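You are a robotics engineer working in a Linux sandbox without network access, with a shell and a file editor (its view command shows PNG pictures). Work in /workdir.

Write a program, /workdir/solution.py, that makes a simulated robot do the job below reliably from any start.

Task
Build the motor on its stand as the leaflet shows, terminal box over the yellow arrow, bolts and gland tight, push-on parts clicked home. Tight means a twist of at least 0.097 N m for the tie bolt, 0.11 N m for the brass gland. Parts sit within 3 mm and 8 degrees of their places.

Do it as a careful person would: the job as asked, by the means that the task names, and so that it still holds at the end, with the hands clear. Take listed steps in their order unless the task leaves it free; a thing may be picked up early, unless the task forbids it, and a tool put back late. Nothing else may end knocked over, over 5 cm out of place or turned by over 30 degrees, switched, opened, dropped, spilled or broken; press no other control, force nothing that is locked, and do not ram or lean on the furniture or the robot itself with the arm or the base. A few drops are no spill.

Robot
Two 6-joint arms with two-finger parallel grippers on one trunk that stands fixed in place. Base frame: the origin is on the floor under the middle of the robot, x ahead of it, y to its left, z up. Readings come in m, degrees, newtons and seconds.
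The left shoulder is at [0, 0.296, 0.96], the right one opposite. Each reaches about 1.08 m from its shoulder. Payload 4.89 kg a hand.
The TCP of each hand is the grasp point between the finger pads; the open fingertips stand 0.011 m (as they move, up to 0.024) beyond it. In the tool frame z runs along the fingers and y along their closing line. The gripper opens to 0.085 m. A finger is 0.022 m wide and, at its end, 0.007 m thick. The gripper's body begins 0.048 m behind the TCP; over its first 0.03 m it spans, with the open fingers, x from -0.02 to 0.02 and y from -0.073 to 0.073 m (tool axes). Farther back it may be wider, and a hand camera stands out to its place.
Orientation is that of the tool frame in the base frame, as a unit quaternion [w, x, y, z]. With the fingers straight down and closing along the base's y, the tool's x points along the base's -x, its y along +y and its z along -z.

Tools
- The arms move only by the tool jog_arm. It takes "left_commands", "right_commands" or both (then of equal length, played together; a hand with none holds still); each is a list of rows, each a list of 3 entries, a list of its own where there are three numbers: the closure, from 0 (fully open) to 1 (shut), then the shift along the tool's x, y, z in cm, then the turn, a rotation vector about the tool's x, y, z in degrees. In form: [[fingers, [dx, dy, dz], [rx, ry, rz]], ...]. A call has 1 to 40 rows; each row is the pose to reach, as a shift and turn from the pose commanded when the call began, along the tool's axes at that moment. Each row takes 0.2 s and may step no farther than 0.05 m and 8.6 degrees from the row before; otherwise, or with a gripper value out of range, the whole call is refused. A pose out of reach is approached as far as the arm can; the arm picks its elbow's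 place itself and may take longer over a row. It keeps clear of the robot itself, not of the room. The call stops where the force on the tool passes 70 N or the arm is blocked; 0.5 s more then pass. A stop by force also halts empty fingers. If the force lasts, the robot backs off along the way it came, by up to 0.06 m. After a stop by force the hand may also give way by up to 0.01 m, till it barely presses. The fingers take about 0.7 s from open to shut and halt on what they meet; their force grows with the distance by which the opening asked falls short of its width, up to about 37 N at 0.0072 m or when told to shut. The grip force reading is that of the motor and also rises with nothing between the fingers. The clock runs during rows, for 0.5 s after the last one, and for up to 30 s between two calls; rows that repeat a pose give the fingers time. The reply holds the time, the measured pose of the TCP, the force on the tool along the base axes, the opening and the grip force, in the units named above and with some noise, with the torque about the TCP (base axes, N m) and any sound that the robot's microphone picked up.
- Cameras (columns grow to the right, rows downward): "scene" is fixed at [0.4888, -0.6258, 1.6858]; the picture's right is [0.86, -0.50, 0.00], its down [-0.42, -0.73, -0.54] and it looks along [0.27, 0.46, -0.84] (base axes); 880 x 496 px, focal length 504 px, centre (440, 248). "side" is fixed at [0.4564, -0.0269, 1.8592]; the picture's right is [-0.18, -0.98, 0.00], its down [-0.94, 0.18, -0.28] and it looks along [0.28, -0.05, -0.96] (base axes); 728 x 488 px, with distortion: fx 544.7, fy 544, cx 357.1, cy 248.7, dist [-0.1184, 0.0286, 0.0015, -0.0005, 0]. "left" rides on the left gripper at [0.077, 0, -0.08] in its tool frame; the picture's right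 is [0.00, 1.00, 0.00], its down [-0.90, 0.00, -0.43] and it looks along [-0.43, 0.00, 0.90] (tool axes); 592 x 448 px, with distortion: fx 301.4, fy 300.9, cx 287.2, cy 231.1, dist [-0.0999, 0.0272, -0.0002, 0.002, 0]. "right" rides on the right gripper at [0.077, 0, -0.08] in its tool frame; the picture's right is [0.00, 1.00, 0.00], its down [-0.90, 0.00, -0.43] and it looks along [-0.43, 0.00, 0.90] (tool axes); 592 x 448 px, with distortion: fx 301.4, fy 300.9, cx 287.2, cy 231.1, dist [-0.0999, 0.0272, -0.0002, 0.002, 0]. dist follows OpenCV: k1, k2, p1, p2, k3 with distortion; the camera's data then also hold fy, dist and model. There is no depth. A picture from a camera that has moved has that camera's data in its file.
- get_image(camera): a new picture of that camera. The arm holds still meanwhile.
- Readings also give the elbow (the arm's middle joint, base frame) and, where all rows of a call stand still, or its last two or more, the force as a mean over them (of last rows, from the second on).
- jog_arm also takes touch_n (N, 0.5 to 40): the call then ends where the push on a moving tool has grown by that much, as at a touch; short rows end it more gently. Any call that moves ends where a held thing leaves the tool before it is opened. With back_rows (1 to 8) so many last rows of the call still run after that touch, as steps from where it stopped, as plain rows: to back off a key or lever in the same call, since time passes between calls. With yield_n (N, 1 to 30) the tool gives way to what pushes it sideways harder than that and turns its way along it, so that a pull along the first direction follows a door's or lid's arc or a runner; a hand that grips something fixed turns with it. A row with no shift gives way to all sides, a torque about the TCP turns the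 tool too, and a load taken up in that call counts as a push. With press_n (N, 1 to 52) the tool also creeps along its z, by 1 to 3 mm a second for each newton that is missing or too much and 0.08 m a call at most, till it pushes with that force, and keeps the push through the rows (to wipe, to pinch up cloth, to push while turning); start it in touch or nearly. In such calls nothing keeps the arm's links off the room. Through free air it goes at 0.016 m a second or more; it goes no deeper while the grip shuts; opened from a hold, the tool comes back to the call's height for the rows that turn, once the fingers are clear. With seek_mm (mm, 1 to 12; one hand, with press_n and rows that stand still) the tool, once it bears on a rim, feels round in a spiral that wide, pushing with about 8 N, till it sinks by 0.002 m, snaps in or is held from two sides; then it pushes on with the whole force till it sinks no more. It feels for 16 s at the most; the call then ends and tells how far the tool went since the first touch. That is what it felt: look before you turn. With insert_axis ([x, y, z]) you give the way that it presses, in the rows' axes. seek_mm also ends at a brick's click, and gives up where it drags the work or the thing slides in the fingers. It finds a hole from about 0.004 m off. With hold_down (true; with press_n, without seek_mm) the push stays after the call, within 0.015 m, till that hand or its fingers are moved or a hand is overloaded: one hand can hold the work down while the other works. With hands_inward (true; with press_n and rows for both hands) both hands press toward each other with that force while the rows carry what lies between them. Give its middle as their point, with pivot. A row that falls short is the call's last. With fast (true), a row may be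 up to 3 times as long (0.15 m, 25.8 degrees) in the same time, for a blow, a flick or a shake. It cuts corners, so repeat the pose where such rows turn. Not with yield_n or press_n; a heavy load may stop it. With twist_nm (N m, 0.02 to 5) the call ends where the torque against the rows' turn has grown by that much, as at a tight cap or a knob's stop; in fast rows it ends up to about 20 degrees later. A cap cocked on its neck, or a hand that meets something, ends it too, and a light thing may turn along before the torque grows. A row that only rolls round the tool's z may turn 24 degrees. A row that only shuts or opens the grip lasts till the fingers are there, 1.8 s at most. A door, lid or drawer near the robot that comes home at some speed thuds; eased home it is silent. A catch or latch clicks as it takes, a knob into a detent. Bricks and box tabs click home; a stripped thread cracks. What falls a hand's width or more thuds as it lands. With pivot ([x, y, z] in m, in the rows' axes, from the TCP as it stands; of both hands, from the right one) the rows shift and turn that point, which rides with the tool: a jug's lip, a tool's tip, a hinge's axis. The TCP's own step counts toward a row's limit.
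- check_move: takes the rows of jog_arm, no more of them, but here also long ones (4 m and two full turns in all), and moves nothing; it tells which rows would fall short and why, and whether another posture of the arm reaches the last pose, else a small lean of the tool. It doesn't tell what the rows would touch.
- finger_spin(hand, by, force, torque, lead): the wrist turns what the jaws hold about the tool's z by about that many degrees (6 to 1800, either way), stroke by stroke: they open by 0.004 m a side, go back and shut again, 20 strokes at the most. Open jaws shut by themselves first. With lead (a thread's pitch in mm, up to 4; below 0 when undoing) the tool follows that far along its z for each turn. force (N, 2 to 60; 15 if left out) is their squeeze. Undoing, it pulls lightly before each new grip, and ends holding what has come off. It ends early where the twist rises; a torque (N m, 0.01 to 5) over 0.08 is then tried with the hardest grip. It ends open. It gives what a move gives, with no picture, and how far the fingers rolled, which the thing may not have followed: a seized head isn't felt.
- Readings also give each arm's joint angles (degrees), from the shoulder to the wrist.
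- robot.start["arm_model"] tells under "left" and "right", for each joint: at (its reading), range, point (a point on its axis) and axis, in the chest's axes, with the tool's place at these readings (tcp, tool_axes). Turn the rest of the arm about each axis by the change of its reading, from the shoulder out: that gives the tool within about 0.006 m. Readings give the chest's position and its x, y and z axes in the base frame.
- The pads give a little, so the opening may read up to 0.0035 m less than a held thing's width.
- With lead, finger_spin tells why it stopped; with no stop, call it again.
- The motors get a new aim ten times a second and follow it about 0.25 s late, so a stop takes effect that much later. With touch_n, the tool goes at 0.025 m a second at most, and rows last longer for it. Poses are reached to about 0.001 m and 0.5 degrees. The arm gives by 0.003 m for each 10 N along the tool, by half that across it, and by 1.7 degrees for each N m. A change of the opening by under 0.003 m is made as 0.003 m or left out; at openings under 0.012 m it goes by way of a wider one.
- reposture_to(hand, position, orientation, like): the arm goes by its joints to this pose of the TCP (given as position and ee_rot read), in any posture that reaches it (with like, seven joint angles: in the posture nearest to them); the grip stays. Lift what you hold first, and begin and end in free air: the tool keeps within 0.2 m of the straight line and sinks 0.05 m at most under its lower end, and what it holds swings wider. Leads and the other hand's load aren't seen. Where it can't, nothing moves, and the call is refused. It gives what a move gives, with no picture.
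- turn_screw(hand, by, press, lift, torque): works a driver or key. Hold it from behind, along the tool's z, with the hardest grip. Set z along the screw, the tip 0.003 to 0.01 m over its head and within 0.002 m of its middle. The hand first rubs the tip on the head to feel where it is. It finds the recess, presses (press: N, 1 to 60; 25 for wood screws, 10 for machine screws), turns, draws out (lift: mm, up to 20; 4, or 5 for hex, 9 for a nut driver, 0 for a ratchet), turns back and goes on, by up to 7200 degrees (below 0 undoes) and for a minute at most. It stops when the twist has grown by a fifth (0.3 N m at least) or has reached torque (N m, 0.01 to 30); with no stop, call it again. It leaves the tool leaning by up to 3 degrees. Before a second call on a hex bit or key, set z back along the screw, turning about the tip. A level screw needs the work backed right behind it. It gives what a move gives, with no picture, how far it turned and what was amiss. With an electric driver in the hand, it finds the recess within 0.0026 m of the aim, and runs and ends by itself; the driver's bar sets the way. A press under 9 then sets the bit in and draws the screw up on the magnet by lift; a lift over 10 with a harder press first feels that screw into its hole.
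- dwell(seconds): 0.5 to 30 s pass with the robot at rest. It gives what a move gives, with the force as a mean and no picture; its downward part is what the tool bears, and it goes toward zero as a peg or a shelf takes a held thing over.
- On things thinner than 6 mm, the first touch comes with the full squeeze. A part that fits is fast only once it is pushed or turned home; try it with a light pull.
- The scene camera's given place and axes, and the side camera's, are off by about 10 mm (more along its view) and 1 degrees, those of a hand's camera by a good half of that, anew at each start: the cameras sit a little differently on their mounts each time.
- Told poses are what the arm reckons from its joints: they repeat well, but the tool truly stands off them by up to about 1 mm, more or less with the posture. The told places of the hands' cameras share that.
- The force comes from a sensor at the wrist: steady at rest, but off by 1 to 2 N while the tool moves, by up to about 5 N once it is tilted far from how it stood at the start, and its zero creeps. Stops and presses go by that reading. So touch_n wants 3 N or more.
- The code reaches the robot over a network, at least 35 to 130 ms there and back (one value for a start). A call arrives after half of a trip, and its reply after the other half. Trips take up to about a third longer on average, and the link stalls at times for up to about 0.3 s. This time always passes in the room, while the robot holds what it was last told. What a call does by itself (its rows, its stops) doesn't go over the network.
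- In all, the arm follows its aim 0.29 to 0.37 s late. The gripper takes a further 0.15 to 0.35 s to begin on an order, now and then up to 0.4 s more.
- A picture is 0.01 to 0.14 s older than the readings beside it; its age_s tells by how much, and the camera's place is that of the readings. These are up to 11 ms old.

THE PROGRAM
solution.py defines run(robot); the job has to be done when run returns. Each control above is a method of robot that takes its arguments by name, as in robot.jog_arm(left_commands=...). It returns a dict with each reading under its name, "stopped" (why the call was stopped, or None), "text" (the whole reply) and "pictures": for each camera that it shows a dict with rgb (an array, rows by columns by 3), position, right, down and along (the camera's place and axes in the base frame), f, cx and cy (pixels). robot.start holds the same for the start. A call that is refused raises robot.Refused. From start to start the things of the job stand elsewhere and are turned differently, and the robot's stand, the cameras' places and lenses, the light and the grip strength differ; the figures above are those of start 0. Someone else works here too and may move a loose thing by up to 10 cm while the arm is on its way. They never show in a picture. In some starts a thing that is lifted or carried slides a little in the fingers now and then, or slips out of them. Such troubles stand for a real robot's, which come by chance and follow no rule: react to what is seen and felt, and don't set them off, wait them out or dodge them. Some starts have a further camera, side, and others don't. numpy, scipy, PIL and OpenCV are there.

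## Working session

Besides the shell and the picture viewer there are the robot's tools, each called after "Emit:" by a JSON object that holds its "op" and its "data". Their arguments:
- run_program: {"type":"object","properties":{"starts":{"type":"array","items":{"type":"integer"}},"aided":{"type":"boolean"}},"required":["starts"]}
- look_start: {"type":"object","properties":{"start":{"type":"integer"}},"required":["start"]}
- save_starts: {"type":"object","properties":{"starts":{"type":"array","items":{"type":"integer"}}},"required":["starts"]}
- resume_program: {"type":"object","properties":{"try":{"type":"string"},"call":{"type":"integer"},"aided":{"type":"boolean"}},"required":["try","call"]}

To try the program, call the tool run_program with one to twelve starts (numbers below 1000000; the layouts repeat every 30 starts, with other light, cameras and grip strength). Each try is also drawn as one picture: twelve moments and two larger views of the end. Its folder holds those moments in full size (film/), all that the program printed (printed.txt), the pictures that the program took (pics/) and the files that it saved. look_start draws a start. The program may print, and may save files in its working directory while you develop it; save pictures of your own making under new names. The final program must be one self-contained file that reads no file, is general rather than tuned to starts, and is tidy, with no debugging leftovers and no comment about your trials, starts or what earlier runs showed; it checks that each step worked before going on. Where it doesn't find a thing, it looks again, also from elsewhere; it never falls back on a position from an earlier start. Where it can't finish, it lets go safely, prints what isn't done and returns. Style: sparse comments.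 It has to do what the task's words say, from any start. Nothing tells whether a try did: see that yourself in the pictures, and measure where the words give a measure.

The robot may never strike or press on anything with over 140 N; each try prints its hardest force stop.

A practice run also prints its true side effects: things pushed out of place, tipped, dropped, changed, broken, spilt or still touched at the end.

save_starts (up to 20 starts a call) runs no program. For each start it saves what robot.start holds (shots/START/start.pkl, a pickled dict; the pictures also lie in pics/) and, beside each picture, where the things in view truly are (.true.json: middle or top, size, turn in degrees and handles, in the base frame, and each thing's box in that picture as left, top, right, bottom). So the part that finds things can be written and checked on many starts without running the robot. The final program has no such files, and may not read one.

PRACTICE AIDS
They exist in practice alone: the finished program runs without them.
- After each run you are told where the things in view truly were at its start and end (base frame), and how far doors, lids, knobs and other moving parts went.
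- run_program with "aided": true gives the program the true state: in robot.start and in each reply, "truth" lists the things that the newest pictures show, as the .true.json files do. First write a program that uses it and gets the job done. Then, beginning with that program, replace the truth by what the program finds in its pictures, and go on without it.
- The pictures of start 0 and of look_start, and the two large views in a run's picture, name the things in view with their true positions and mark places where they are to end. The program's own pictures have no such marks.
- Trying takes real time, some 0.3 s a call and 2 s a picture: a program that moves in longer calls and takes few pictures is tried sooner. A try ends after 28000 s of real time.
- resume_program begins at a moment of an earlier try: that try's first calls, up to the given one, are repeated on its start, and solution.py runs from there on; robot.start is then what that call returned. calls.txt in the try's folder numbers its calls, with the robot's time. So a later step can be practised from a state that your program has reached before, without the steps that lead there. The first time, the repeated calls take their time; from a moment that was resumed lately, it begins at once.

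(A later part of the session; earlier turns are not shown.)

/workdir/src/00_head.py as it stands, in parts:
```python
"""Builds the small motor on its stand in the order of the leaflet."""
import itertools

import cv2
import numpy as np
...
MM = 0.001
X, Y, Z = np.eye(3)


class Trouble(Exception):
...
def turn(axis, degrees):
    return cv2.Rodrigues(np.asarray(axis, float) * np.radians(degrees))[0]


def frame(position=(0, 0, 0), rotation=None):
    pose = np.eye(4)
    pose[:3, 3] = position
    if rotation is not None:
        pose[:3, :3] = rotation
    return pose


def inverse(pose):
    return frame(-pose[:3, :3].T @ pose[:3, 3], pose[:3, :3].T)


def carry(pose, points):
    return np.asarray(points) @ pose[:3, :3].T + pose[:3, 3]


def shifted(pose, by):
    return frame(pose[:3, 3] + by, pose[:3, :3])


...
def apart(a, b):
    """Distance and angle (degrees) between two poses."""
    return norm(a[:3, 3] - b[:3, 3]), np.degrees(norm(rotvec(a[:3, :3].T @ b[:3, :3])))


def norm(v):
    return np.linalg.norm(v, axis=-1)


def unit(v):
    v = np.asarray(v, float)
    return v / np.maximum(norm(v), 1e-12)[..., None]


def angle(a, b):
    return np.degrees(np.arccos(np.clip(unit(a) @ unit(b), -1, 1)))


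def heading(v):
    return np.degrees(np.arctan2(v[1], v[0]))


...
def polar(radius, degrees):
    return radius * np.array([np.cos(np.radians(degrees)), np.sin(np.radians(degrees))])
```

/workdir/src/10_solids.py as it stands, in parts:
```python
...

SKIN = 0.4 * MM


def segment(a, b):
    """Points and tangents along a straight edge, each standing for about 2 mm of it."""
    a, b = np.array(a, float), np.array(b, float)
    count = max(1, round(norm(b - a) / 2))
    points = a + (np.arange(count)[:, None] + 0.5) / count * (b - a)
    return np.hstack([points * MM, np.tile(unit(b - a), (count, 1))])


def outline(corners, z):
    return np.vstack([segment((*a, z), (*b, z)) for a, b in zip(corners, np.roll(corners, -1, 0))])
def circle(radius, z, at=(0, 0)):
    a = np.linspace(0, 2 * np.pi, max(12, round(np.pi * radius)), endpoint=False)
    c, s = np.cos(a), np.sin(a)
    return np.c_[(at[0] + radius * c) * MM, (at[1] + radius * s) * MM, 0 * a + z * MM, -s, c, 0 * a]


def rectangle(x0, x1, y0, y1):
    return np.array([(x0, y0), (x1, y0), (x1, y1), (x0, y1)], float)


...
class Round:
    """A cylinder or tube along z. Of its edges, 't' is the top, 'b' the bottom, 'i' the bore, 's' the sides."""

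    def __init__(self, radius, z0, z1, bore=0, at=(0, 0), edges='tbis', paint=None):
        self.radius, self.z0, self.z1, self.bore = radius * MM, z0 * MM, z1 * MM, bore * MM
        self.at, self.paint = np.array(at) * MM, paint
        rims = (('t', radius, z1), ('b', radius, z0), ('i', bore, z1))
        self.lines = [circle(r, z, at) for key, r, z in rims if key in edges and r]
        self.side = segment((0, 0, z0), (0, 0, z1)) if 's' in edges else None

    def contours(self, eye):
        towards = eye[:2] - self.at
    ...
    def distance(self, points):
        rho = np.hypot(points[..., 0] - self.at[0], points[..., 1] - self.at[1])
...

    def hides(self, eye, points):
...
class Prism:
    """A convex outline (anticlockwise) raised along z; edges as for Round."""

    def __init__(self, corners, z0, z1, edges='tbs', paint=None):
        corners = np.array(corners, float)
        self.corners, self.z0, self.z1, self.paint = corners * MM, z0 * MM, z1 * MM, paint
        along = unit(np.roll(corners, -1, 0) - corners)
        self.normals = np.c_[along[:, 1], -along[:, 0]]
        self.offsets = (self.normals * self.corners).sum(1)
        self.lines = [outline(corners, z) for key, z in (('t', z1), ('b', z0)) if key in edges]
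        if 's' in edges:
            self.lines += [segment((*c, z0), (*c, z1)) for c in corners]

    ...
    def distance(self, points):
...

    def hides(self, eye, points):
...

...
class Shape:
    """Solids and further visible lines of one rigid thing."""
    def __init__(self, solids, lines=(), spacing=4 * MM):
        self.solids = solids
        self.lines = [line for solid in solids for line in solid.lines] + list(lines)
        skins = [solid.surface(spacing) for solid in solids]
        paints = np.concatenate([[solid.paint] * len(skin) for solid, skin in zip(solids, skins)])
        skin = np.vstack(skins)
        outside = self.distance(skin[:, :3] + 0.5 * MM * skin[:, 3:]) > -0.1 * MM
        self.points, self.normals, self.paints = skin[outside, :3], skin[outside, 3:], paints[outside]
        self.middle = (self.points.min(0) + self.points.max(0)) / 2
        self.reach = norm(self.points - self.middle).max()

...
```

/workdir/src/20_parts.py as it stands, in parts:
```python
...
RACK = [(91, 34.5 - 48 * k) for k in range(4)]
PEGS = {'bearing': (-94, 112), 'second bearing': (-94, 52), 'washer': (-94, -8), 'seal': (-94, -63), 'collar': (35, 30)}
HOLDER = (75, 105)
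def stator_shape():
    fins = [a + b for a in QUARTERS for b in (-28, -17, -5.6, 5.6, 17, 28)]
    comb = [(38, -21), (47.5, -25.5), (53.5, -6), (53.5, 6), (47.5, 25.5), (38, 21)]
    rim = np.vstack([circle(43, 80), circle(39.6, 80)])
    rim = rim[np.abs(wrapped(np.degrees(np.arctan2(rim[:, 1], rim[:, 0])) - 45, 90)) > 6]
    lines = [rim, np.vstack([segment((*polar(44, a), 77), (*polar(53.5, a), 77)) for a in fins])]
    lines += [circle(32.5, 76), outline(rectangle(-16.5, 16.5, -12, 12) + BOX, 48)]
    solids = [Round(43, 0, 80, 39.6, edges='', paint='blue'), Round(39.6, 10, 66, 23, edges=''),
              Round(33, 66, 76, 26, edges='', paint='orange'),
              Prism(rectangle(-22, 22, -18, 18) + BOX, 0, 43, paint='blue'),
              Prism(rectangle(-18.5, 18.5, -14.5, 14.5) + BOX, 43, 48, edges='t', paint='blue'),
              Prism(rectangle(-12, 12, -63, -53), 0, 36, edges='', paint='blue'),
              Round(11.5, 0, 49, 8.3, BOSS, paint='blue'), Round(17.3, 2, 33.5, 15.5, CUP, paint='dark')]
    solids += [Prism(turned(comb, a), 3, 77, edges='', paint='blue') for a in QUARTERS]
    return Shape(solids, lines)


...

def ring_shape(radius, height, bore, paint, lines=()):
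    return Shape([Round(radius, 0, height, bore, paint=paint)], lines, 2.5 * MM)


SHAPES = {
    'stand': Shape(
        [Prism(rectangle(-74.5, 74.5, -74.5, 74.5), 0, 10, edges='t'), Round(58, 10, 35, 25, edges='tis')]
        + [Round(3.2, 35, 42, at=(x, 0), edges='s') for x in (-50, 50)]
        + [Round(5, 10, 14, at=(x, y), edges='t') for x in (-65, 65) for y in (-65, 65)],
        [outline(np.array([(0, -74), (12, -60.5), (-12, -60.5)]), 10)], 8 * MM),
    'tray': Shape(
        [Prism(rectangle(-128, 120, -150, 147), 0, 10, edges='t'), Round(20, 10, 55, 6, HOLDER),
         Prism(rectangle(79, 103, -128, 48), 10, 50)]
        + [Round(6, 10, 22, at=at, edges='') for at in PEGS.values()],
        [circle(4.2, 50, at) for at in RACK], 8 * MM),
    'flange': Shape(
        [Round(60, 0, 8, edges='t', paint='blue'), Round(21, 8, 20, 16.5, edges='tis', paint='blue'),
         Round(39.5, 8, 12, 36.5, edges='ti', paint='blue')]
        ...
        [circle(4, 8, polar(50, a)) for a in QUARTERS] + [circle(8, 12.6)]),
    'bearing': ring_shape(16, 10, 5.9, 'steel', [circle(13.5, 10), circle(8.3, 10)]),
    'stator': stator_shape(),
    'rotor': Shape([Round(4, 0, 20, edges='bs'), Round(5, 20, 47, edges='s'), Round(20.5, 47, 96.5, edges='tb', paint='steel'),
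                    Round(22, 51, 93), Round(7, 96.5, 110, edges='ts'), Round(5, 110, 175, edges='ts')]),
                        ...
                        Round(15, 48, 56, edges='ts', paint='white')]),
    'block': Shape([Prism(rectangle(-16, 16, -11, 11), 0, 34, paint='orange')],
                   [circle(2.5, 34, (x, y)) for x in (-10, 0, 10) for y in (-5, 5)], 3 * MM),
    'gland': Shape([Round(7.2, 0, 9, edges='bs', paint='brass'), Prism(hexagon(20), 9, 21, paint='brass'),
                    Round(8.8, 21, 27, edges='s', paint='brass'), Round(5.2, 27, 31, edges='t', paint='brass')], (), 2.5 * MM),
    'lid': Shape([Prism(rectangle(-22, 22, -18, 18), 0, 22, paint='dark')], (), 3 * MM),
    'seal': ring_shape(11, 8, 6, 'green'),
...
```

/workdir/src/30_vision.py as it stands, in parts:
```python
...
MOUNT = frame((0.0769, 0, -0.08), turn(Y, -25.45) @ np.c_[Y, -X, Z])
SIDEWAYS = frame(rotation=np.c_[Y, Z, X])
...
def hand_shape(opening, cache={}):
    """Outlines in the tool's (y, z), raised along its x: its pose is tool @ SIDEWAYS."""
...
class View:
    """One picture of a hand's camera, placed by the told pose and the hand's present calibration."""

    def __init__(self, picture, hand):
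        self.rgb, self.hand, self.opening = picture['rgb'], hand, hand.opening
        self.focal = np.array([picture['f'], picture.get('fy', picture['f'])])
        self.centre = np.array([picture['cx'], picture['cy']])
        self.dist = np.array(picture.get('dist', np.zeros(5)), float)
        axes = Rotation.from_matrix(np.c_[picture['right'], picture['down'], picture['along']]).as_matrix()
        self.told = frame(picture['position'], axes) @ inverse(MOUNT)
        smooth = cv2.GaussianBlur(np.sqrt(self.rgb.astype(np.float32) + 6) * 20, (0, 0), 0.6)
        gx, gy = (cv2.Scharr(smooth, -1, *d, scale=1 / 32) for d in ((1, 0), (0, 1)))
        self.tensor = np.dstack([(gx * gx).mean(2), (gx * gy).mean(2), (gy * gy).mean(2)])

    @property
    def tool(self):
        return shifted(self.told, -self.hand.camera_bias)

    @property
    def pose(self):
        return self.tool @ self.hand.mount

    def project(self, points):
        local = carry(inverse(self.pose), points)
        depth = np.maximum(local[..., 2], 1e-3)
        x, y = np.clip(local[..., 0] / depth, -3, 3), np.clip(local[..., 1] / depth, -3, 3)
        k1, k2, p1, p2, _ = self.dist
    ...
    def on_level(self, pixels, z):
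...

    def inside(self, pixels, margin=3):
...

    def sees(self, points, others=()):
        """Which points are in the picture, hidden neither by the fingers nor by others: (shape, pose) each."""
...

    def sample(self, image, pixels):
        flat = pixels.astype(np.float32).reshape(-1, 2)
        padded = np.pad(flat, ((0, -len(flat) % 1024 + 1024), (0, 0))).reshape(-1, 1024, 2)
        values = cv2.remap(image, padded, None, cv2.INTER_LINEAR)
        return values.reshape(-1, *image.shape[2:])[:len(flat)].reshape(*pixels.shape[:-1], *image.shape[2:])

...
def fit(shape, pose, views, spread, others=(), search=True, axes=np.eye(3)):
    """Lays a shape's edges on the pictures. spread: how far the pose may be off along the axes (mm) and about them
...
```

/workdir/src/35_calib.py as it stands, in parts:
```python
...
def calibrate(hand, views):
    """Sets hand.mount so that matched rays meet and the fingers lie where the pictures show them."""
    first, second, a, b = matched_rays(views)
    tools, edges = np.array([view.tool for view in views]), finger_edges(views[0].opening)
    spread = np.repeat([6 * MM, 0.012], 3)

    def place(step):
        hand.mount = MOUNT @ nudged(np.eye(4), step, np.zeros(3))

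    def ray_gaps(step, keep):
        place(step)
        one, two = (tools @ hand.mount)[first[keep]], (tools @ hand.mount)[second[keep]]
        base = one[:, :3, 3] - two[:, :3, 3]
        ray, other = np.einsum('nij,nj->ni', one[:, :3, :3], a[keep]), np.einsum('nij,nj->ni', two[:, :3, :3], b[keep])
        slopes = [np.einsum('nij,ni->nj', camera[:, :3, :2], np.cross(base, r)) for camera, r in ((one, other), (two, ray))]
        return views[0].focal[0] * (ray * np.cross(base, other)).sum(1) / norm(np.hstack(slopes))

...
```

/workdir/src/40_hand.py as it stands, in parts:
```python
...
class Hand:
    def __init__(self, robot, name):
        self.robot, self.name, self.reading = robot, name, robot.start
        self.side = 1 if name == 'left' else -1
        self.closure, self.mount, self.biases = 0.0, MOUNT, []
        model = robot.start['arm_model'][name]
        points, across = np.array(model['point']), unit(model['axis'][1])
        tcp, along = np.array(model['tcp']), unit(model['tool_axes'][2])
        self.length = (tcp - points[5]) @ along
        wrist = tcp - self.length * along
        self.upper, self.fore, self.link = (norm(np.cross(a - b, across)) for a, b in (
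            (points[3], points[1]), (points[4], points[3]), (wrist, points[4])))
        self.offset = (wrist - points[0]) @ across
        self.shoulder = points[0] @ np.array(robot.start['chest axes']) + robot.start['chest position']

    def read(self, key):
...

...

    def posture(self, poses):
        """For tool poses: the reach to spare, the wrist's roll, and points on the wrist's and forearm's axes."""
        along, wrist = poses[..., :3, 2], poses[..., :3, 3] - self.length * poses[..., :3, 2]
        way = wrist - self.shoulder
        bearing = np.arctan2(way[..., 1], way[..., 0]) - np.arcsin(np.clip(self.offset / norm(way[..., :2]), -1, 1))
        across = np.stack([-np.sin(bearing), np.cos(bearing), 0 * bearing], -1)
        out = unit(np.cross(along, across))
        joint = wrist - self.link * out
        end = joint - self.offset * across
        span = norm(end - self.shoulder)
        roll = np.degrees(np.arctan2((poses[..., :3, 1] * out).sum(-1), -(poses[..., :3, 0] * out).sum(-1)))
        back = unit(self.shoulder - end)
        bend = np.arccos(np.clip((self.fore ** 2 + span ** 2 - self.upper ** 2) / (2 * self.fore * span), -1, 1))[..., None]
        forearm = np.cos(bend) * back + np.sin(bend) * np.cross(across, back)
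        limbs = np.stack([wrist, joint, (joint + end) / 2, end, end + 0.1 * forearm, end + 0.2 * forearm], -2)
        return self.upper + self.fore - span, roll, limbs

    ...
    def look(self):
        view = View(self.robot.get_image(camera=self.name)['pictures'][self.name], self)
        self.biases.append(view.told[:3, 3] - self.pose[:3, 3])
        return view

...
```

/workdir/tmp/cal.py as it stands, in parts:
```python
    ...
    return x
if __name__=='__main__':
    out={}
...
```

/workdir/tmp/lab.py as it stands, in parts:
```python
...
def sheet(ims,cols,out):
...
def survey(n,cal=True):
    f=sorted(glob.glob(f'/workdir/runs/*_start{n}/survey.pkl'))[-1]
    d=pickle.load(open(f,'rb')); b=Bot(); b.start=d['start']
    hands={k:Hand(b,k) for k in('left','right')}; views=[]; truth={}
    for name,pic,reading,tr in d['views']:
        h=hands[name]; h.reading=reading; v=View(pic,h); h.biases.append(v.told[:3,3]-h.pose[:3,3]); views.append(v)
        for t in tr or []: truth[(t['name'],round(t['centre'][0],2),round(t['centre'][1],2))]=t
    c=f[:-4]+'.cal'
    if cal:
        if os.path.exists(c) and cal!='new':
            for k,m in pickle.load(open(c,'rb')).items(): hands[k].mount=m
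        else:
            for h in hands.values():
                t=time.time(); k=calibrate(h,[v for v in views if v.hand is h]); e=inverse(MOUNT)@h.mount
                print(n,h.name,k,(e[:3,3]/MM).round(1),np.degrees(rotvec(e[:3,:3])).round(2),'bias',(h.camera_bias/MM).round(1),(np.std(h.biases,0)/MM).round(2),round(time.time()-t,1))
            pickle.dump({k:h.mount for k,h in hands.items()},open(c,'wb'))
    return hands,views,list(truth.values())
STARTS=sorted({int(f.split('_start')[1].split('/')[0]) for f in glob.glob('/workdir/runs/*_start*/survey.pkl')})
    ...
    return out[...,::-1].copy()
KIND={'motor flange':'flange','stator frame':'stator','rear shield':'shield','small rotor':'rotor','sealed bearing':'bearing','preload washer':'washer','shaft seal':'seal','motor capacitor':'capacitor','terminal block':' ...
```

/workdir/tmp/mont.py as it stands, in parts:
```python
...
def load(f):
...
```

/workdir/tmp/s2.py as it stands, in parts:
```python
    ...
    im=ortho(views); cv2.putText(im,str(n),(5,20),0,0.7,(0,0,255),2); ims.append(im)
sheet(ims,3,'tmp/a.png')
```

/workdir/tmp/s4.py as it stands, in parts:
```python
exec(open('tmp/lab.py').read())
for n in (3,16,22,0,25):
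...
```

```bash
cd /workdir && python - <<'E'
s=open('src/30_vision.py').read()
s=s.replace('''"""One picture of a hand's camera, placed by the told pose and the hand's present calibration."""''','''"""One picture of a hand's camera, placed by the tool's pose and the hand's present calibration."""''')
s=s.replace("        self.told = frame(picture['position'], axes) @ inverse(MOUNT)\n","        self.tool, self.ground = frame(hand.pose[:3, 3], axes @ MOUNT[:3, :3].T), None\n")
s=s.replace('''    @property
    def tool(self):
        return shifted(self.told, -self.hand.camera_bias)

''','')
s=s.replace("def sample(self, image, pixels):","def sample(self, image, pixels, mode=cv2.INTER_LINEAR):").replace("values = cv2.remap(image, padded, None, cv2.INTER_LINEAR)","values = cv2.remap(image, padded, None, mode)")
open('src/30_vision.py','w').write(s)
s=open('src/40_hand.py').read()
s=s.replace("self.closure, self.mount, self.biases = 0.0, MOUNT, []","self.closure, self.mount, self.table_colour = 0.0, MOUNT, None")
a=s.index("    @property\n    def camera_bias"); b=s.index("    def posture")
s=s[:a]+s[b:]
a=s.index("        view = View(self.robot"); b=s.index("    def arc")
s=s[:a]+"        return View(self.robot.get_image(camera=self.name)['pictures'][self.name], self)\n\n"+s[b:]
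open('src/40_hand.py','w').write(s)

s=open('src/10_solids.py').read()
s=s.replace("edges='tbis', paint=None):","edges='tbis', paint='steel'):").replace("edges='tbs', paint=None):","edges='tbs', paint='steel'):")
s=s.replace("        self.side = segment((0, 0, z0), (0, 0, z1)) if 's' in edges else None\n","        self.side = segment((0, 0, z0), (0, 0, z1)) if 's' in edges else None\n        self.hull = np.array([(*(polar(radius, a) + at), z) for a in range(0, 360, 15) for z in (z0, z1)]) * MM\n")
s=s.replace("        self.offsets = (self.normals * self.corners).sum(1)\n","        self.offsets = (self.normals * self.corners).sum(1)\n        self.hull = np.array([(*corner, z) for corner in corners for z in (z0, z1)]) * MM\n")
s=s.replace("paints = np.concatenate([[solid.paint] * len(skin)","paints = np.concatenate([[PAINT_NAMES.index(solid.paint)] * len(skin)")
s=s.replace("SKIN = 0.4 * MM\n",'''SKIN = 0.4 * MM
# Brightness, red and blue as logarithms against the bench top's colour, then how much each of them varies.
PAINTS = {
    'bench': (-0.05, 0, 0, 0.25, 0.05, 0.05), 'grey': (0.15, 0.16, 0.16, 0.22, 0.04, 0.04),
    'iron': (-0.1, 0.23, 0.09, 0.3, 0.04, 0.04), 'steel': (0, 0.13, 0.13, 0.5, 0.07, 0.07),
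    'white': (0.5, 0.19, 0.11, 0.17, 0.045, 0.05), 'dark': (-0.65, 0.17, 0.16, 0.25, 0.05, 0.06),
    'blue': (-0.2, -0.1, 0.42, 0.5, 0.22, 0.13), 'green': (-0.05, -0.38, -0.22, 0.3, 0.1, 0.07),
    'red': (0, 0.8, 0.02, 0.3, 0.2, 0.1), 'orange': (0.1, 0.6, -0.33, 0.3, 0.15, 0.14),
    'brass': (0.25, 0.24, -0.22, 0.35, 0.07, 0.13),
}
PAINT_NAMES, PAINT_TABLE = list(PAINTS), np.array(list(PAINTS.values()))
''')
open('src/10_solids.py','w').write(s)

s=open('src/20_parts.py').read()
a=s.index("    'stand': Shape("); b=s.index("    'flange': Shape(")
s=s[:a]+'''    'stand': Shape(
        [Prism(rectangle(-74.5, 74.5, -74.5, 74.5), 0, 10, edges='t', paint='iron'),
         Prism([(0, -74), (12, -60.5), (-12, -60.5)], 9.5, 10.2, edges='t', paint='brass'),
         Round(58, 10, 35, 25, edges='tis', paint='iron')]
        + [Round(3.2, 35, 42, at=(x, 0), edges='s') for x in (-50, 50)]
        + [Round(5, 10, 14, at=(x, y), edges='t') for x in (-65, 65) for y in (-65, 65)], (), 8 * MM),
    'tray': Shape(
        [Prism(rectangle(-128, 120, -150, 147), 0, 10, edges='t', paint='grey'), Round(20, 10, 55, 6, HOLDER),
         Prism(rectangle(79, 103, -128, 48), 10, 50)]
        + [Round(6, 10, 22, at=at, edges='') for at in PEGS.values()],
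        [circle(4.2, 50, at) for at in RACK], 8 * MM),
'''+s[b:]
s=s.replace("'bearing': ring_shape(16, 10, 5.9, 'steel', [circle(13.5, 10), circle(8.3, 10)]),","""'bearing': Shape([Round(16, 0, 10, 13.5), Round(13.5, 0, 10, 8.3, edges='i', paint='red'),
                      Round(8.3, 0, 10, 5.9, edges='i')], (), 2.5 * MM),""")
s=s.replace("def ring_shape(radius, height, bore, paint, lines=()):\n    return Shape([Round(radius, 0, height, bore, paint=paint)], lines, 2.5 * MM)","def ring_shape(radius, height, bore, paint):\n    return Shape([Round(radius, 0, height, bore, paint=paint)], (), 2.5 * MM)")
s=s.replace("Round(20.5, 47, 96.5, edges='tb', paint='steel')","Round(20.5, 47, 96.5, edges='tb')").replace("Round(39.6, 10, 66, 23, edges='')","Round(39.6, 10, 66, 23, edges='', paint='dark')")
s=s.replace("""Shape([Prism(rectangle(-16, 16, -11, 11), 0, 34, paint='orange')],
                   [circle(2.5, 34, (x, y)) for x in (-10, 0, 10) for y in (-5, 5)], 3 * MM)""","""Shape([Prism(rectangle(-16, 16, -11, 11), 0, 34, paint='orange')]
                   + [Round(2.5, 33.5, 34.3, at=(x, y), edges='t', paint='brass') for x in (-10, 0, 10) for y in (-5, 5)],
                   (), 3 * MM)""")
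s=s.replace("'lid': Shape([Prism(rectangle(-22, 22, -18, 18), 0, 22, paint='dark')], (), 3 * MM)","'lid': Shape([Prism(rectangle(-22, 22, -18, 18), 0, 22, paint='dark')], [outline(rectangle(-19, 19, -15, 15), 0)], 3 * MM)")
s+='''
# The turn about its axis after which a thing is the same again (0: round), and the ways in which it may lie.
UP, OVER, SIDE, END = np.eye(3), turn(X, 180), turn(X, 90), turn(Y, 90)
PERIODS = {'stand': 360, 'tray': 360, 'stator': 360, 'flange': 90, 'shield': 90, 'block': 180, 'lid': 180,
           'gland': 60, 'bolt': 60}
RESTS = {'rotor': (UP, SIDE), 'bolt': (SIDE,), 'capacitor': (UP, SIDE, OVER), 'gland': (UP, SIDE),
         'block': (UP, SIDE, END, OVER), 'lid': (UP, SIDE, END), 'seal': (UP, SIDE), 'collar': (UP, SIDE)}
'''
open('src/20_parts.py','w').write(s)
s=open('tmp/lab.py').read()
s=s.replace("v=View(pic,h); h.biases.append(v.told[:3,3]-h.pose[:3,3]); views.append(v)","v=View(pic,h); views.append(v)").replace("'bias',(h.camera_bias/MM).round(1),(np.std(h.biases,0)/MM).round(2),","")
s=s.replace("    c=f[:-4]+'.cal'\n","    c=f[:-4]+'.cal'\n    for h in hands.values(): h.bench_colour=bench_colour([v for v in views if v.hand is h])\n")
s=s.replace("print(n,h.name,k,","0 and print(n,h.name,k,")
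open('tmp/lab.py','w').write(s)
E
sed -i 's/self.table_colour/self.bench_colour/' src/40_hand.py; rm runs/*/survey.cal
cat > src/50_find.py <<'E'


# ---------------------------------------------------------------- finding things

BENCH = 0.725
CELL = 2 * MM
CORNER = np.array([0.4, -0.8])
GRID = np.stack(np.meshgrid(np.arange(0.4, 1.3, CELL), np.arange(-0.8, 0.9, CELL), indexing='ij'), -1)
HIDDEN = 255


def cell_of(points, size=CELL, cells=GRID.shape[:2]):
    index = np.rint((points[..., :2] - CORNER) / size).astype(int)
    return np.clip(index[..., 0], 0, cells[0] - 1), np.clip(index[..., 1], 0, cells[1] - 1)


def disc(radius):
    return cv2.getStructuringElement(cv2.MORPH_ELLIPSE, (2 * round(radius) + 1,) * 2)


def bench_colour(views):
    rgb = np.vstack([view.rgb[::4, ::4].reshape(-1, 3) for view in views]).astype(float)
    return np.median(rgb[(rgb[:, 1] > 1.07 * rgb[:, 0]) & (rgb[:, 1] > 1.02 * rgb[:, 2])], 0)


def tones(rgb, bench):
    red, green, blue = np.moveaxis(np.log((rgb + 8.0) / (bench + 8)), -1, 0)
    return np.stack([(red + green + blue) / 3, red - green, blue - green], -1)


def paint_fit(seen, paints, bench):
    """Log-likelihood of the seen tones under those paints, allowing for a camera that clips."""
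    light, red, blue = PAINT_TABLE[:, :3].T
    expected = np.exp(np.c_[red, 0 * red, blue] + (light - (red + blue) / 3)[:, None]) * (bench + 8) - 8
    gaps = (seen - tones(np.minimum(expected, 255), bench)[paints]) / PAINT_TABLE[paints, 3:]
    return -4 * np.log1p((gaps ** 2).sum(-1) / 5) - np.log(PAINT_TABLE[:, 3:]).sum(1)[paints]


def draw_ground(view, things, bench_outline=None):
    """Notes in the view which paint each pixel should show, going by the things known so far."""
    ground = np.full(view.rgb.shape[:2], 0 if bench_outline is None else HIDDEN, np.uint8)
    eye, ahead = view.pose[:3, 3], view.pose[:3, 2]

    def fill(points, value):
        points = points[(points - eye) @ ahead > 0.01]
        if len(points) > 2:
            cv2.fillConvexPoly(ground, cv2.convexHull(np.rint(view.project(points)).astype(np.int32)), value)

    if bench_outline is not None:
        pixels = np.dstack(np.meshgrid(*(np.arange(0, size, 4) + 1.5 for size in ground.shape[::-1]))).reshape(-1, 2)
        on = bench_outline[cell_of(view.on_level(pixels, BENCH))].reshape(-(-ground.shape[0] // 4), -1)
        ground[cv2.resize(on.astype(np.uint8), ground.shape[::-1], interpolation=cv2.INTER_NEAREST) > 0] = 0
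    solids = [(carry(pose, solid.hull), solid.paint) for shape, pose in things for solid in shape.solids]
    for hull, paint in sorted(solids, key=lambda solid: solid[0][:, 2].max()):
        fill(hull, PAINT_NAMES.index(paint) if paint in ('grey', 'iron') else HIDDEN)
    for solid in hand_shape(view.opening).solids[:8]:
        fill(carry(view.tool @ SIDEWAYS, solid.hull), HIDDEN)
    ground[cv2.dilate(ground, disc(1)) != cv2.erode(ground, disc(1))] = HIDDEN
    view.ground = ground


def evidence(view, points, paints):
    """How much better those paints explain the picture at these points than the known ground does, and where that is seen."""
    pixels, bench = view.project(points), view.hand.bench_colour
    ground = view.sample(view.ground, pixels, cv2.INTER_NEAREST)
    seen = view.inside(pixels) & (ground != HIDDEN)
    shown = tones(view.sample(view.rgb, pixels), bench)
    gain = paint_fit(shown, paints, bench) - paint_fit(shown, ground * seen, bench)
    floor = paint_fit(shown, paints, bench) + np.log(PAINT_TABLE[:, 3:]).sum(1)[paints] + 5
    return np.clip(np.minimum(gain, floor), -2, 2) / 2 * seen, seen


def survey_level(views, z, paint, stride=2):
    """Mean evidence for a paint over the level z, and from how many views."""
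    points = np.dstack([GRID[::stride, ::stride], np.full(GRID[::stride, ::stride].shape[:2], z)])
    total, count = np.zeros((2, *points.shape[:2]), np.float32)
    for view in views:
        near = norm(points[..., :2] - view.pose[:2, 3]) < 1.4 * (view.pose[2, 3] - BENCH)
        gain, seen = evidence(view, points[near], paint)
        total[near] += gain
        count[near] += seen
    return total / (count + 0.5), count


def bench_map(views):
    """Where the bare bench top is seen, and the top's outline."""
    green, count = np.zeros((2, *GRID.shape[:2]), np.float32)
    points = np.dstack([GRID, np.full(GRID.shape[:2], BENCH)])
    for view in views:
        near = norm(GRID - view.pose[:2, 3]) < 0.6
        pixels, bench = view.project(points[near]), view.hand.bench_colour
        seen = view.inside(pixels) & (view.sample(view.ground, pixels, cv2.INTER_NEAREST) == 0)
        shown = tones(view.sample(view.rgb, pixels), bench)
        green[near] += seen & (norm(shown[:, 1:]) < 0.1)
        count[near] += seen
    bare = cv2.morphologyEx((green > 0.3 * count).astype(np.uint8), cv2.MORPH_OPEN, disc(3))
    _, labels, stats, _ = cv2.connectedComponentsWithStats(bare)
    top = labels == 1 + np.argmax(stats[1:, cv2.CC_STAT_AREA])
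    outline = cv2.fillConvexPoly(np.zeros_like(bare), cv2.convexHull(cv2.findNonZero(top.astype(np.uint8))), 1)
    return (green == 0) & (count > 0), outline > 0


def best_views(views, point, count):
    """The views that show the point nearest and most from above."""
    showing = [view for view in views if view.sees(point[None])[0] and view.inside(view.project(point), 8)]
    return sorted(showing, key=lambda view: norm((view.pose[:3, 3] - point) * (1.5, 1.5, 1)))[:count]


def colour_scores(shape, pose, shifts, views, limit=70):
    """Mean evidence over the shape's visible surface, for each shift of the pose."""
    total = np.zeros(len(shifts))
    for view in views:
        eye = carry(inverse(pose), view.pose[:3, 3])
        facing = (unit(eye - shape.points) * shape.normals).sum(1)
        chosen = np.flatnonzero(facing > 0.15)
        chosen = chosen[::len(chosen) // limit + 1]
        chosen = chosen[~shape.hides(eye, shape.points[chosen])]
        gain, _ = evidence(view, carry(pose, shape.points[chosen]) + shifts[:, None], shape.paints[chosen])
        total += gain @ facing[chosen] / (facing[chosen].sum() + 1e-9)
    return total / max(len(views), 1)


def resting(shape, rotation, place, level):
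    """The pose with its middle over the place and its lowest point on the level."""
    lowest = (shape.points @ rotation[2]).min()
    return frame((*(place[:2] - (rotation @ shape.middle)[:2]), level - lowest), rotation)


def rotations(kind):
    period = PERIODS.get(kind, 0)
    for rest in RESTS.get(kind, (UP,)):
        turns = (period if kind != 'gland' else 0) if abs(rest[2, 2]) > 0.9 else 360
        yield from (turn(Z, a) @ rest for a in range(0, max(turns, 1), 15))


def likely_places(kind, views, allowed, count):
    """Peaks of the part's main paint, at the height of each way in which it may lie."""
    shape, places = SHAPES[kind], []
    paint = PAINT_NAMES.index('red') if kind == 'bearing' else np.bincount(shape.paints).argmax()
    core = max(shape.solids, key=lambda solid: np.prod(np.ptp(solid.hull, axis=0))).hull
    size = np.median(np.ptp(core, axis=0)) / 2 / (2 * CELL)
    heights = {round((core @ rest[2]).mean() - (shape.points @ rest[2]).min(), 2) for rest in RESTS.get(kind, (UP,))}
    for height in heights:
        level, _ = survey_level(views, BENCH + height + 5 * MM, paint)
        level = cv2.GaussianBlur(level, (0, 0), 0.55 * size) - 0.6 * cv2.GaussianBlur(np.maximum(level, 0), (0, 0), 1.4 * size)
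        level[~allowed[::2, ::2]] = -9
        peaks = np.argwhere((level == cv2.dilate(level, disc(min(size, 10)))) & (level > -0.3))
        places += [(level[i, j], GRID[2 * i, 2 * j]) for i, j in peaks]
    chosen = []
    for _, place in sorted(places, key=lambda entry: -entry[0]):
        if all(norm(place - other) > 10 * MM for other in chosen):
            chosen.append(place)
    return chosen[:count], core.mean(0)


def judged(shape, pose, views, spread, others):
    """Fits the pose and rates it by its edges and colours."""
    pose, met = fit(shape, pose, views, spread, others)
    return met + 0.4 * colour_scores(shape, pose, np.zeros((1, 3)), views, 300)[0], pose


def find(kind, views, others, allowed, support):
    """The best pose of that kind of thing in the views, with its rating."""
    shape, guesses = SHAPES[kind], []
    places, core = likely_places(kind, views, allowed, 4)
    steps = np.linspace(-1, 1, 7) * max(0.25 * shape.reach, 9 * MM)
    shifts = np.array([(x, y, 0) for x in steps for y in steps])
    for place in places:
        near, level = best_views(views, np.r_[place, BENCH + 0.02], 4), support[cell_of(place)]
        found = []
        for rotation in rotations(kind) if near else ():
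            pose = resting(shape, rotation, place + (rotation @ (shape.middle - core))[:2], level)
            scores = colour_scores(shape, pose, shifts, near)
            found.append((scores.max(), shifted(pose, shifts[scores.argmax()]), near))
        kept = []
        for guess in sorted(found, key=lambda entry: -entry[0]):
            if all(apart(guess[1], other[1])[1] > 20 for other in kept):
                kept.append(guess)
        guesses += [(score - 0.02 * rank, pose, near) for rank, (score, pose, near) in enumerate(kept)]
    slide, lean = max(steps[1] - steps[0], 6 * MM) / MM, (0, 0, 0) if shape.reach > 0.06 and kind != 'rotor' else (5, 12, 12)
    guesses = sorted(guesses, key=lambda entry: -entry[0])[:12]
    rated = [judged(shape, pose, near, (slide, slide, *lean, 15), others) for _, pose, near in guesses]
    return max(rated, key=lambda entry: entry[0], default=(0, None))
E
cat > tmp/f1.py <<'E'
exec(open('tmp/lab.py').read())
def centre(kind,pose):
    return carry(pose,np.array([-0.0205,-0.023,0.04]) if kind=='stator' else SHAPES[kind].middle)
def detect(n):
    hands,views,truth=survey(n); t0=time.time()
    for v in views: draw_ground(v,[])
    unknown,outline=bench_map(views)
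    found={}; support=np.full(GRID.shape[:2],BENCH); line=f'{n}:'
    allowed=cv2.erode(outline.astype(np.uint8),disc(2))>0
    for kind in ('tray','stand','stator','cowl','flange','shield','fan','rotor','capacitor','block','lid','gland'):
        t=time.time(); things=[(SHAPES[k.split('#')[0]],p) for k,p in found.items()]
        for v in views: draw_ground(v,things,outline)
        r,p=find(kind,views,things,allowed,support)
        if p is None: line+=f' {kind} NONE'; continue
        found[kind]=p; T=[x for x in truth if KIND[x['name']]==kind]; e=''
        if T:
            d=norm(centre(kind,p)-T[0]['centre'])/MM; dt=angle(p[:3,2],Z)-T[0]['tilt']
            if d>3 or abs(dt)>5: e=f'[d{d:.0f} t{dt:.0f}]'
        line+=f' {kind[:4]} {r:.2f}{e}'
        if kind in('tray','stand'):
            line+=f'({heading(p[:3,0]):.0f})'
            pts=carry(inverse(p),np.dstack([GRID,0*support+BENCH+0.005])); support[SHAPES[kind].solids[0].distance(pts)<0]=BENCH+0.01
        if kind=='tray':
            for k,at in PEGS.items(): found[k.replace('second bearing','bearing#')]=p@frame(np.r_[at,22]*MM)
            for i,at in enumerate(RACK): found[f'bolt#{i}']=p@frame(np.r_[at,10]*MM)
    print(line,f'{time.time()-t0:.0f}s',flush=True)
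    pickle.dump(found,open(f'tmp/found{n}.pk','wb'))
if __name__=='__main__':
    import multiprocessing as mp
    cv2.setNumThreads(1)
    with mp.Pool(2) as P: P.map(detect,[int(a) for a in sys.argv[1:]] or STARTS,1)
E
export OMP_NUM_THREADS=1 OPENBLAS_NUM_THREADS=1; time python tmp/f1.py
```

```text
1: tray 1.18(-0) stan 1.12(-90) stat 0.27[d253 t0] cowl 0.91 flan 1.18 shie 1.20 fan 0.54 roto 0.65[d448 t99] capa 0.66[d254 t9] bloc 1.27 lid 1.18 glan 0.87[d294 t-5] 19s
0: tray 1.17(4) stan 1.16(-90) stat 0.32[d297 t0] cowl 1.16 flan 1.23 shie 1.22 fan 0.48 roto 0.60[d433 t110] capa 1.17 bloc 1.18 lid 1.21 glan 0.61[d329 t1] 19s
6: tray 1.18(2) stan 1.10(-90) stat 0.30[d234 t0] cowl 0.92 flan 1.14 shie 1.19 fan 0.81 roto 1.00 capa 1.19 bloc 1.24[d2 t180] lid 0.66[d490 t79] glan 0.67[d608 t-12] 20s
3: tray 1.21(-0) stan 1.14(-90) stat 0.33[d227 t0] cowl 0.88 flan 1.17 shie 1.17 fan 0.28 roto 0.66[d519 t105] capa 1.21 bloc 1.11 lid 1.21 glan 0.73[d6 t-81] 21s
9: tray 1.09(3) stan 1.21(-90) stat 0.28[d239 t0] cowl 0.88 flan 1.14 shie 1.13 fan 0.37 roto 0.95 capa 1.23 bloc 1.28[d1 t179] lid 1.16 glan 0.83[d268 t6] 20s
8: tray 1.20(0) stan 1.07(-90) stat 0.34[d469 t0] cowl 1.10 flan 1.12 shie 1.17 fan 1.28 roto 0.70[d200 t87] capa 0.56[d540 t2] bloc 1.20[d1 t140] lid 1.25 glan 0.75[d373 t-7] 21s
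11: tray 1.21(1) stan 1.16(-90) stat 0.37[d509 t0] cowl 1.16 flan 1.18 shie 1.22 fan 0.42 roto 0.69[d443 t95] capa 0.60[d313 t107] bloc 1.16 lid 1.19 glan 0.74[d420 t1] 19s
16: tray 1.16(0) stan 1.10(-90) stat 0.30[d226 t0] cowl 0.32 flan 1.03 shie 1.08 fan 0.48 roto 0.67[d416 t89] capa 0.49[d178 t174] bloc 1.20[d1 t179] lid 1.21 glan 0.75[d164 t8] 20s
19: tray 1.23(-3) stan 1.12(-90) stat 0.31[d193 t0] cowl 0.34 flan 0.98 shie 1.17 fan 0.41 roto 0.66[d461 t8] capa 1.16 bloc 1.22 lid 1.21 glan 0.81[d454 t-2] 18s
22: tray 1.10(-0) stan 1.15(-90) stat 0.34[d310 t0] cowl 0.83 flan 1.16 shie 1.12 fan 0.43 roto 0.89[d30 t1] capa 0.61[d446 t88] bloc 1.11[d4 t178] lid 1.19 glan 0.71[d731 t-80] 19s
24: tray 1.23(-0) stan 1.11(-90) stat 0.34[d183 t0] cowl 0.29 flan 1.15 shie 1.15 fan 0.34 roto 0.67[d432 t-6] capa 0.58[d289 t9] bloc 1.25 lid 1.29 glan 0.77[d316 t1] 18s
25: tray 1.20(-1) stan 1.04(-90) stat 0.29[d228 t0] cowl 0.90 flan 1.12 shie 1.18 fan 0.53 roto 0.88 capa 0.60[d406 t5] bloc 1.26 lid 1.21 glan 0.81[d323 t5] 19s
real	2m9.393s
user	4m13.865s
sys	0m1.410s
```

```bash
cd /workdir && cat > tmp/f2.py <<'E'
exec(open('tmp/lab.py').read())
n=int(sys.argv[1]); hands,views,truth=survey(n); found=pickle.load(open(f'tmp/found{n}.pk','rb'))
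for v in views: draw_ground(v,[])
unknown,outline=bench_map(views)
things=[(SHAPES[k.split('#')[0]],p) for k,p in found.items() if k.split('#')[0] in('tray','stand','bolt','bearing','washer','seal','collar')]
for v in views: draw_ground(v,things,outline)
ims=[cv2.resize((unknown*150+outline*100).astype(np.uint8),None,fx=.5,fy=.5)]
for paint,z in (('blue',.04),('white',.01),('white',.04),('brass',.015),('steel',.075)):
    l,c=survey_level(views,BENCH+z,PAINT_NAMES.index(paint)); ims.append((l*127+127).astype(np.uint8))
sheet([cv2.resize(np.dstack([i[::-1,::-1]]*3),None,fx=1.5,fy=1.5) for i in ims],3,'tmp/a.png')
print({k:PAINT_NAMES[np.bincount(s.paints).argmax()] for k,s in SHAPES.items()})
E
python tmp/f2.py 1
```

```text
{'stand': 'iron', 'tray': 'grey', 'flange': 'blue', 'bearing': 'steel', 'stator': 'blue', 'rotor': 'steel', 'washer': 'dark', 'shield': 'blue', 'bolt': 'steel', 'capacitor': 'white', 'block': 'orange', 'gland': 'brass', 'lid': 'dark', 'seal': 'green', 'fan': 'white', 'collar': 'red', 'cowl': 'blue'}
```

View /workdir/tmp/a.png

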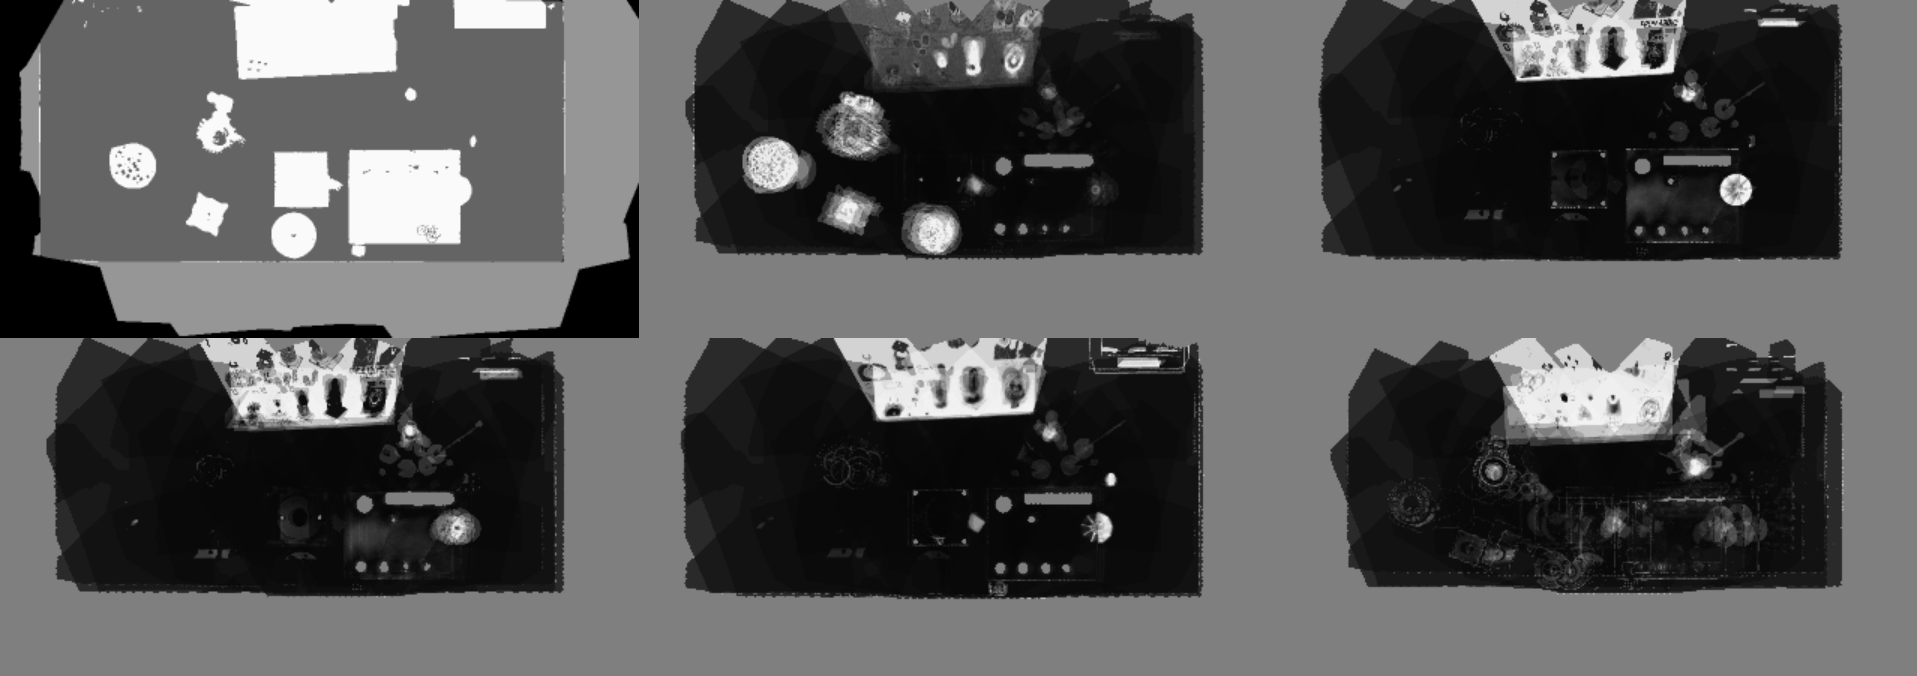

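```bash
cd /workdir && python - <<'E'
s=open('src/50_find.py').read()
a=s.index("def bench_colour("); b=s.index("def draw_ground(")
s=s[:a]+'''def colour_table(views):
    """Log-likelihood of each paint for each colour code of one camera; its last column is that of the best paint."""
    rgb = np.vstack([view.rgb[::4, ::4].reshape(-1, 3) for view in views]).astype(float)
    bench = np.median(rgb[(rgb[:, 1] > 1.07 * rgb[:, 0]) & (rgb[:, 1] > 1.02 * rgb[:, 2])], 0) + 8

    def tones(rgb):
        red, green, blue = np.log((rgb + 8) / bench).T
        return np.c_[(red + green + blue) / 3, red - green, blue - green]

    seen, columns = tones(np.indices((64, 64, 64)).reshape(3, -1).T * 4 + 1.5), []
    for light, red, blue, *spread in PAINTS.values():
        shown = np.minimum(np.exp(np.array([[red, 0, blue]]) + light - (red + blue) / 3) * bench - 8, 255)
        columns.append(-4 * np.log1p((((seen - tones(shown)) / spread) ** 2).sum(1) / 5) - np.log(spread).sum())
    return np.array(columns + [np.max(columns, 0)], np.float32).T.copy()


def colour_codes(view, pixels):
    return (view.sample(view.rgb, pixels) // 4) @ np.array([4096, 64, 1])


'''+s[b:]
a=s.index("    pixels, bench = view.project(points), view.hand.bench_colour\n    ground"); b=s.index("def survey_level")
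s=s[:a]+'''    pixels, table = view.project(points), view.hand.colours
    ground, codes = view.sample(view.ground, pixels, cv2.INTER_NEAREST), colour_codes(view, pixels)
    seen = view.inside(pixels) & (ground != HIDDEN)
    gain = table[codes, paints] - np.maximum(table[codes, ground * seen], table[codes, -1] - 2.5)
    return np.clip(gain / 2, -1, 1) * seen, seen


'''+s[b:]
a=s.index("def bench_map("); b=s.index("def best_views")
s=s[:a]+'''def bench_map(views):
    """The bench top's outline, and what stands at its back: the leaflet and bins."""
    green, count = np.zeros((2, *GRID.shape[:2]), np.float32)
    points = np.dstack([GRID, np.full(GRID.shape[:2], BENCH)])
    for view in views:
        draw_ground(view, [])
        near = norm(GRID - view.pose[:2, 3]) < 0.65
        gain, seen = evidence(view, points[near], 0)
        fits = view.hand.colours[colour_codes(view, view.project(points[near]))]
        green[near] += seen & (fits[:, 0] == fits[:, -1])
        count[near] += seen
    bare = cv2.morphologyEx((green > 0.3 * count).astype(np.uint8), cv2.MORPH_OPEN, disc(3))
    _, labels, stats, _ = cv2.connectedComponentsWithStats(bare)
    top = labels == 1 + np.argmax(stats[1:, cv2.CC_STAT_AREA])
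    outline = cv2.fillConvexPoly(np.zeros_like(bare), cv2.convexHull(cv2.findNonZero(top.astype(np.uint8))), 1)
    covered = (outline & ~top).astype(np.uint8)
    covered[GRID[..., 0] > 1.2] |= 1 - outline[GRID[..., 0] > 1.2]
    _, labels = cv2.connectedComponents(cv2.morphologyEx(covered, cv2.MORPH_OPEN, disc(25)))
    backdrop = np.isin(labels, labels[(GRID[..., 0] > 1.2) & (labels > 0)]).astype(np.uint8)
    return outline > 0, cv2.dilate(backdrop, disc(11)) & covered > 0


'''+s[b:]
s=s.replace("        gain, seen = evidence(view, points[near], 0)\n        fits = view.hand.colours[colour_codes(view, view.project(points[near]))]\n","        pixels = view.project(points[near])\n        seen = view.inside(pixels) & (view.sample(view.ground, pixels, cv2.INTER_NEAREST) == 0)\n        fits = view.hand.colours[colour_codes(view, pixels)]\n")
a=s.index("def find(")
s=s[:a]+'''def find(kind, views, others, allowed, support):
    """The best pose of that kind of thing in the views, with its rating."""
    shape, trials = SHAPES[kind], []
    places, core = likely_places(kind, views, allowed, 5)
    steps = np.linspace(-1, 1, 7) * max(0.25 * shape.reach, 9 * MM)
    shifts = np.array([(x, y, 0) for x in steps for y in steps])
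    slide = max(steps[1] - steps[0], 6 * MM) / MM
    spread = (slide, slide, 0, 0, 0, 15) if kind in LEVEL else (slide, slide, 5, 12, 12, 15)
    for place in places:
        near, guesses, kept = best_views(views, np.r_[place, BENCH + 0.02], 4), [], []
        for rotation in rotations(kind) if near else ():
            pose = resting(shape, rotation, place + (rotation @ (shape.middle - core))[:2], support[cell_of(place)])
            scores = colour_scores(shape, pose, shifts, near)
            guesses.append((scores.max(), shifted(pose, shifts[scores.argmax()])))
        for score, pose in sorted(guesses, key=first, reverse=True):
            if score > -0.15 and all(apart(pose, other)[1] > 20 for other in kept):
                kept.append(pose)
        if kept:
            trials.append((max((judged(shape, pose, near, spread, others) for pose in kept[:2]), key=first), kept[2:8], near))
    if not trials:
        return 0, None
    best, rest, near = max(trials, key=lambda trial: trial[0][0])
    return max([best] + [judged(shape, pose, near, spread, others) for pose in rest], key=first)
'''
open('src/50_find.py','w').write(s)
s=open('src/00_head.py').read()
s=s.replace("import itertools\n","import itertools\nimport operator\n").replace("X, Y, Z = np.eye(3)\n","X, Y, Z = np.eye(3)\nfirst = operator.itemgetter(0)\n")
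open('src/00_head.py','w').write(s)
s=open('src/35_calib.py').read()
s=s.replace("first, second, a, b = matched_rays","i, j, a, b = matched_rays").replace("first[keep]","i[keep]").replace("second[keep]","j[keep]")
open('src/35_calib.py','w').write(s)
open('src/20_parts.py','a').write("LEVEL = ('stand', 'tray', 'stator', 'flange', 'shield', 'cowl')\n")
s=open('tmp/lab.py').read().replace("h.bench_colour=bench_colour(","h.colours=colour_table("); open('tmp/lab.py','w').write(s)
s=open('tmp/f1.py').read()
s=s.replace("    for v in views: draw_ground(v,[])\n    unknown,outline=bench_map(views)\n","    outline,backdrop=bench_map(views); outline&=~backdrop\n").replace("'stator','cowl','flange','shield'","'flange','cowl','stator','shield'")
open('tmp/f1.py','w').write(s)
E
sed -i 's/self.bench_colour/self.colours/' src/40_hand.py; export OMP_NUM_THREADS=1 OPENBLAS_NUM_THREADS=1; time python tmp/f1.py
```

```text
1: tray 1.15(-0) stan 1.09(-90) flan 1.20 cowl 1.18 stat 1.11 shie 1.17 fan 1.22 roto 0.76 capa 1.16 bloc 1.27[d1 t179] lid 1.14 glan 1.00[d1 t-6] 15s
0: tray 1.13(4) stan 1.12(-90) flan 1.23 cowl 1.18 stat 0.28[d36 t0] shie 1.15 fan 1.17 roto 0.66 capa 1.15 bloc 1.28 lid 1.21 glan 0.95 16s
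3: tray 1.18(-0) stan 1.10(-90) flan 1.14 cowl 1.16 stat 1.12 shie 1.15 fan 1.29 roto 0.70 capa 1.18 bloc 1.22[d1 t179] lid 1.25 glan 0.99 15s
6: tray 1.16(2) stan 1.07(-90) flan 1.10 cowl 1.16 stat 1.14 shie 1.09 fan 1.18 roto 0.79 capa 1.13 bloc 1.30[d2 t180] lid 1.13 glan 0.85 16s
8: tray 1.17(0) stan 1.03(-90) flan 1.09 cowl 1.10 stat 0.34[d42 t0] shie 1.15 fan 1.24 roto 0.33[d225 t115] capa 1.11 bloc 1.29[d1 t140] lid 1.26 glan 0.92 17s
9: tray 1.06(3) stan 1.17(-90) flan 1.12 cowl 1.14 stat 0.38[d15 t0] shie 1.13 fan 1.19 roto 0.80 capa 1.22 bloc 1.31[d1 t179] lid 1.16 glan 1.03 16s
11: tray 1.18(1) stan 1.11(-90) flan 1.17 cowl 1.17 stat 0.65[d7 t0] shie 1.18 fan 1.26 roto 0.67 capa 1.07 bloc 1.27[d1 t139] lid 0.77[d5 t72] glan 1.05 15s
16: tray 1.14(0) stan 1.07(-90) flan 0.93 cowl 1.20 stat 0.31[d53 t0] shie 0.99 fan 1.20 roto 0.36[d614 t86] capa 1.09 bloc 1.13[d1 t179] lid 0.76[d408 t68] glan 0.86 15s
19: tray 1.18(-3) stan 1.10(-90) flan 1.11 cowl 1.20 stat 1.06 shie 1.13 fan 1.10 roto 0.72 capa 1.15 bloc 1.28 lid 1.22 glan 0.87 16s
22: tray 1.06(-0) stan 1.13(-90) flan 1.13 cowl 1.07 stat 0.36[d55 t0] shie 1.09 fan 1.26 roto 0.77 capa 1.01 bloc 1.21[d1 t179] lid 1.22 glan 1.02 16s
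24: tray 1.19(-0) stan 1.08(-90) flan 1.13 cowl 1.15 stat 1.09 shie 1.06 fan 1.25 roto 0.41[d669 t-83] capa 1.06 bloc 1.30 lid 1.27 glan 0.96 15s
25: tray 1.17(-1) stan 0.99(-90) flan 1.07 cowl 1.19 stat 0.72[d42 t0] shie 1.13 fan 1.26 roto 0.30[d313 t78] capa 1.09 bloc 1.22[d1 t180] lid 1.19 glan 1.02 16s
real	1m37.158s
user	3m10.802s
sys	0m0.310s
```

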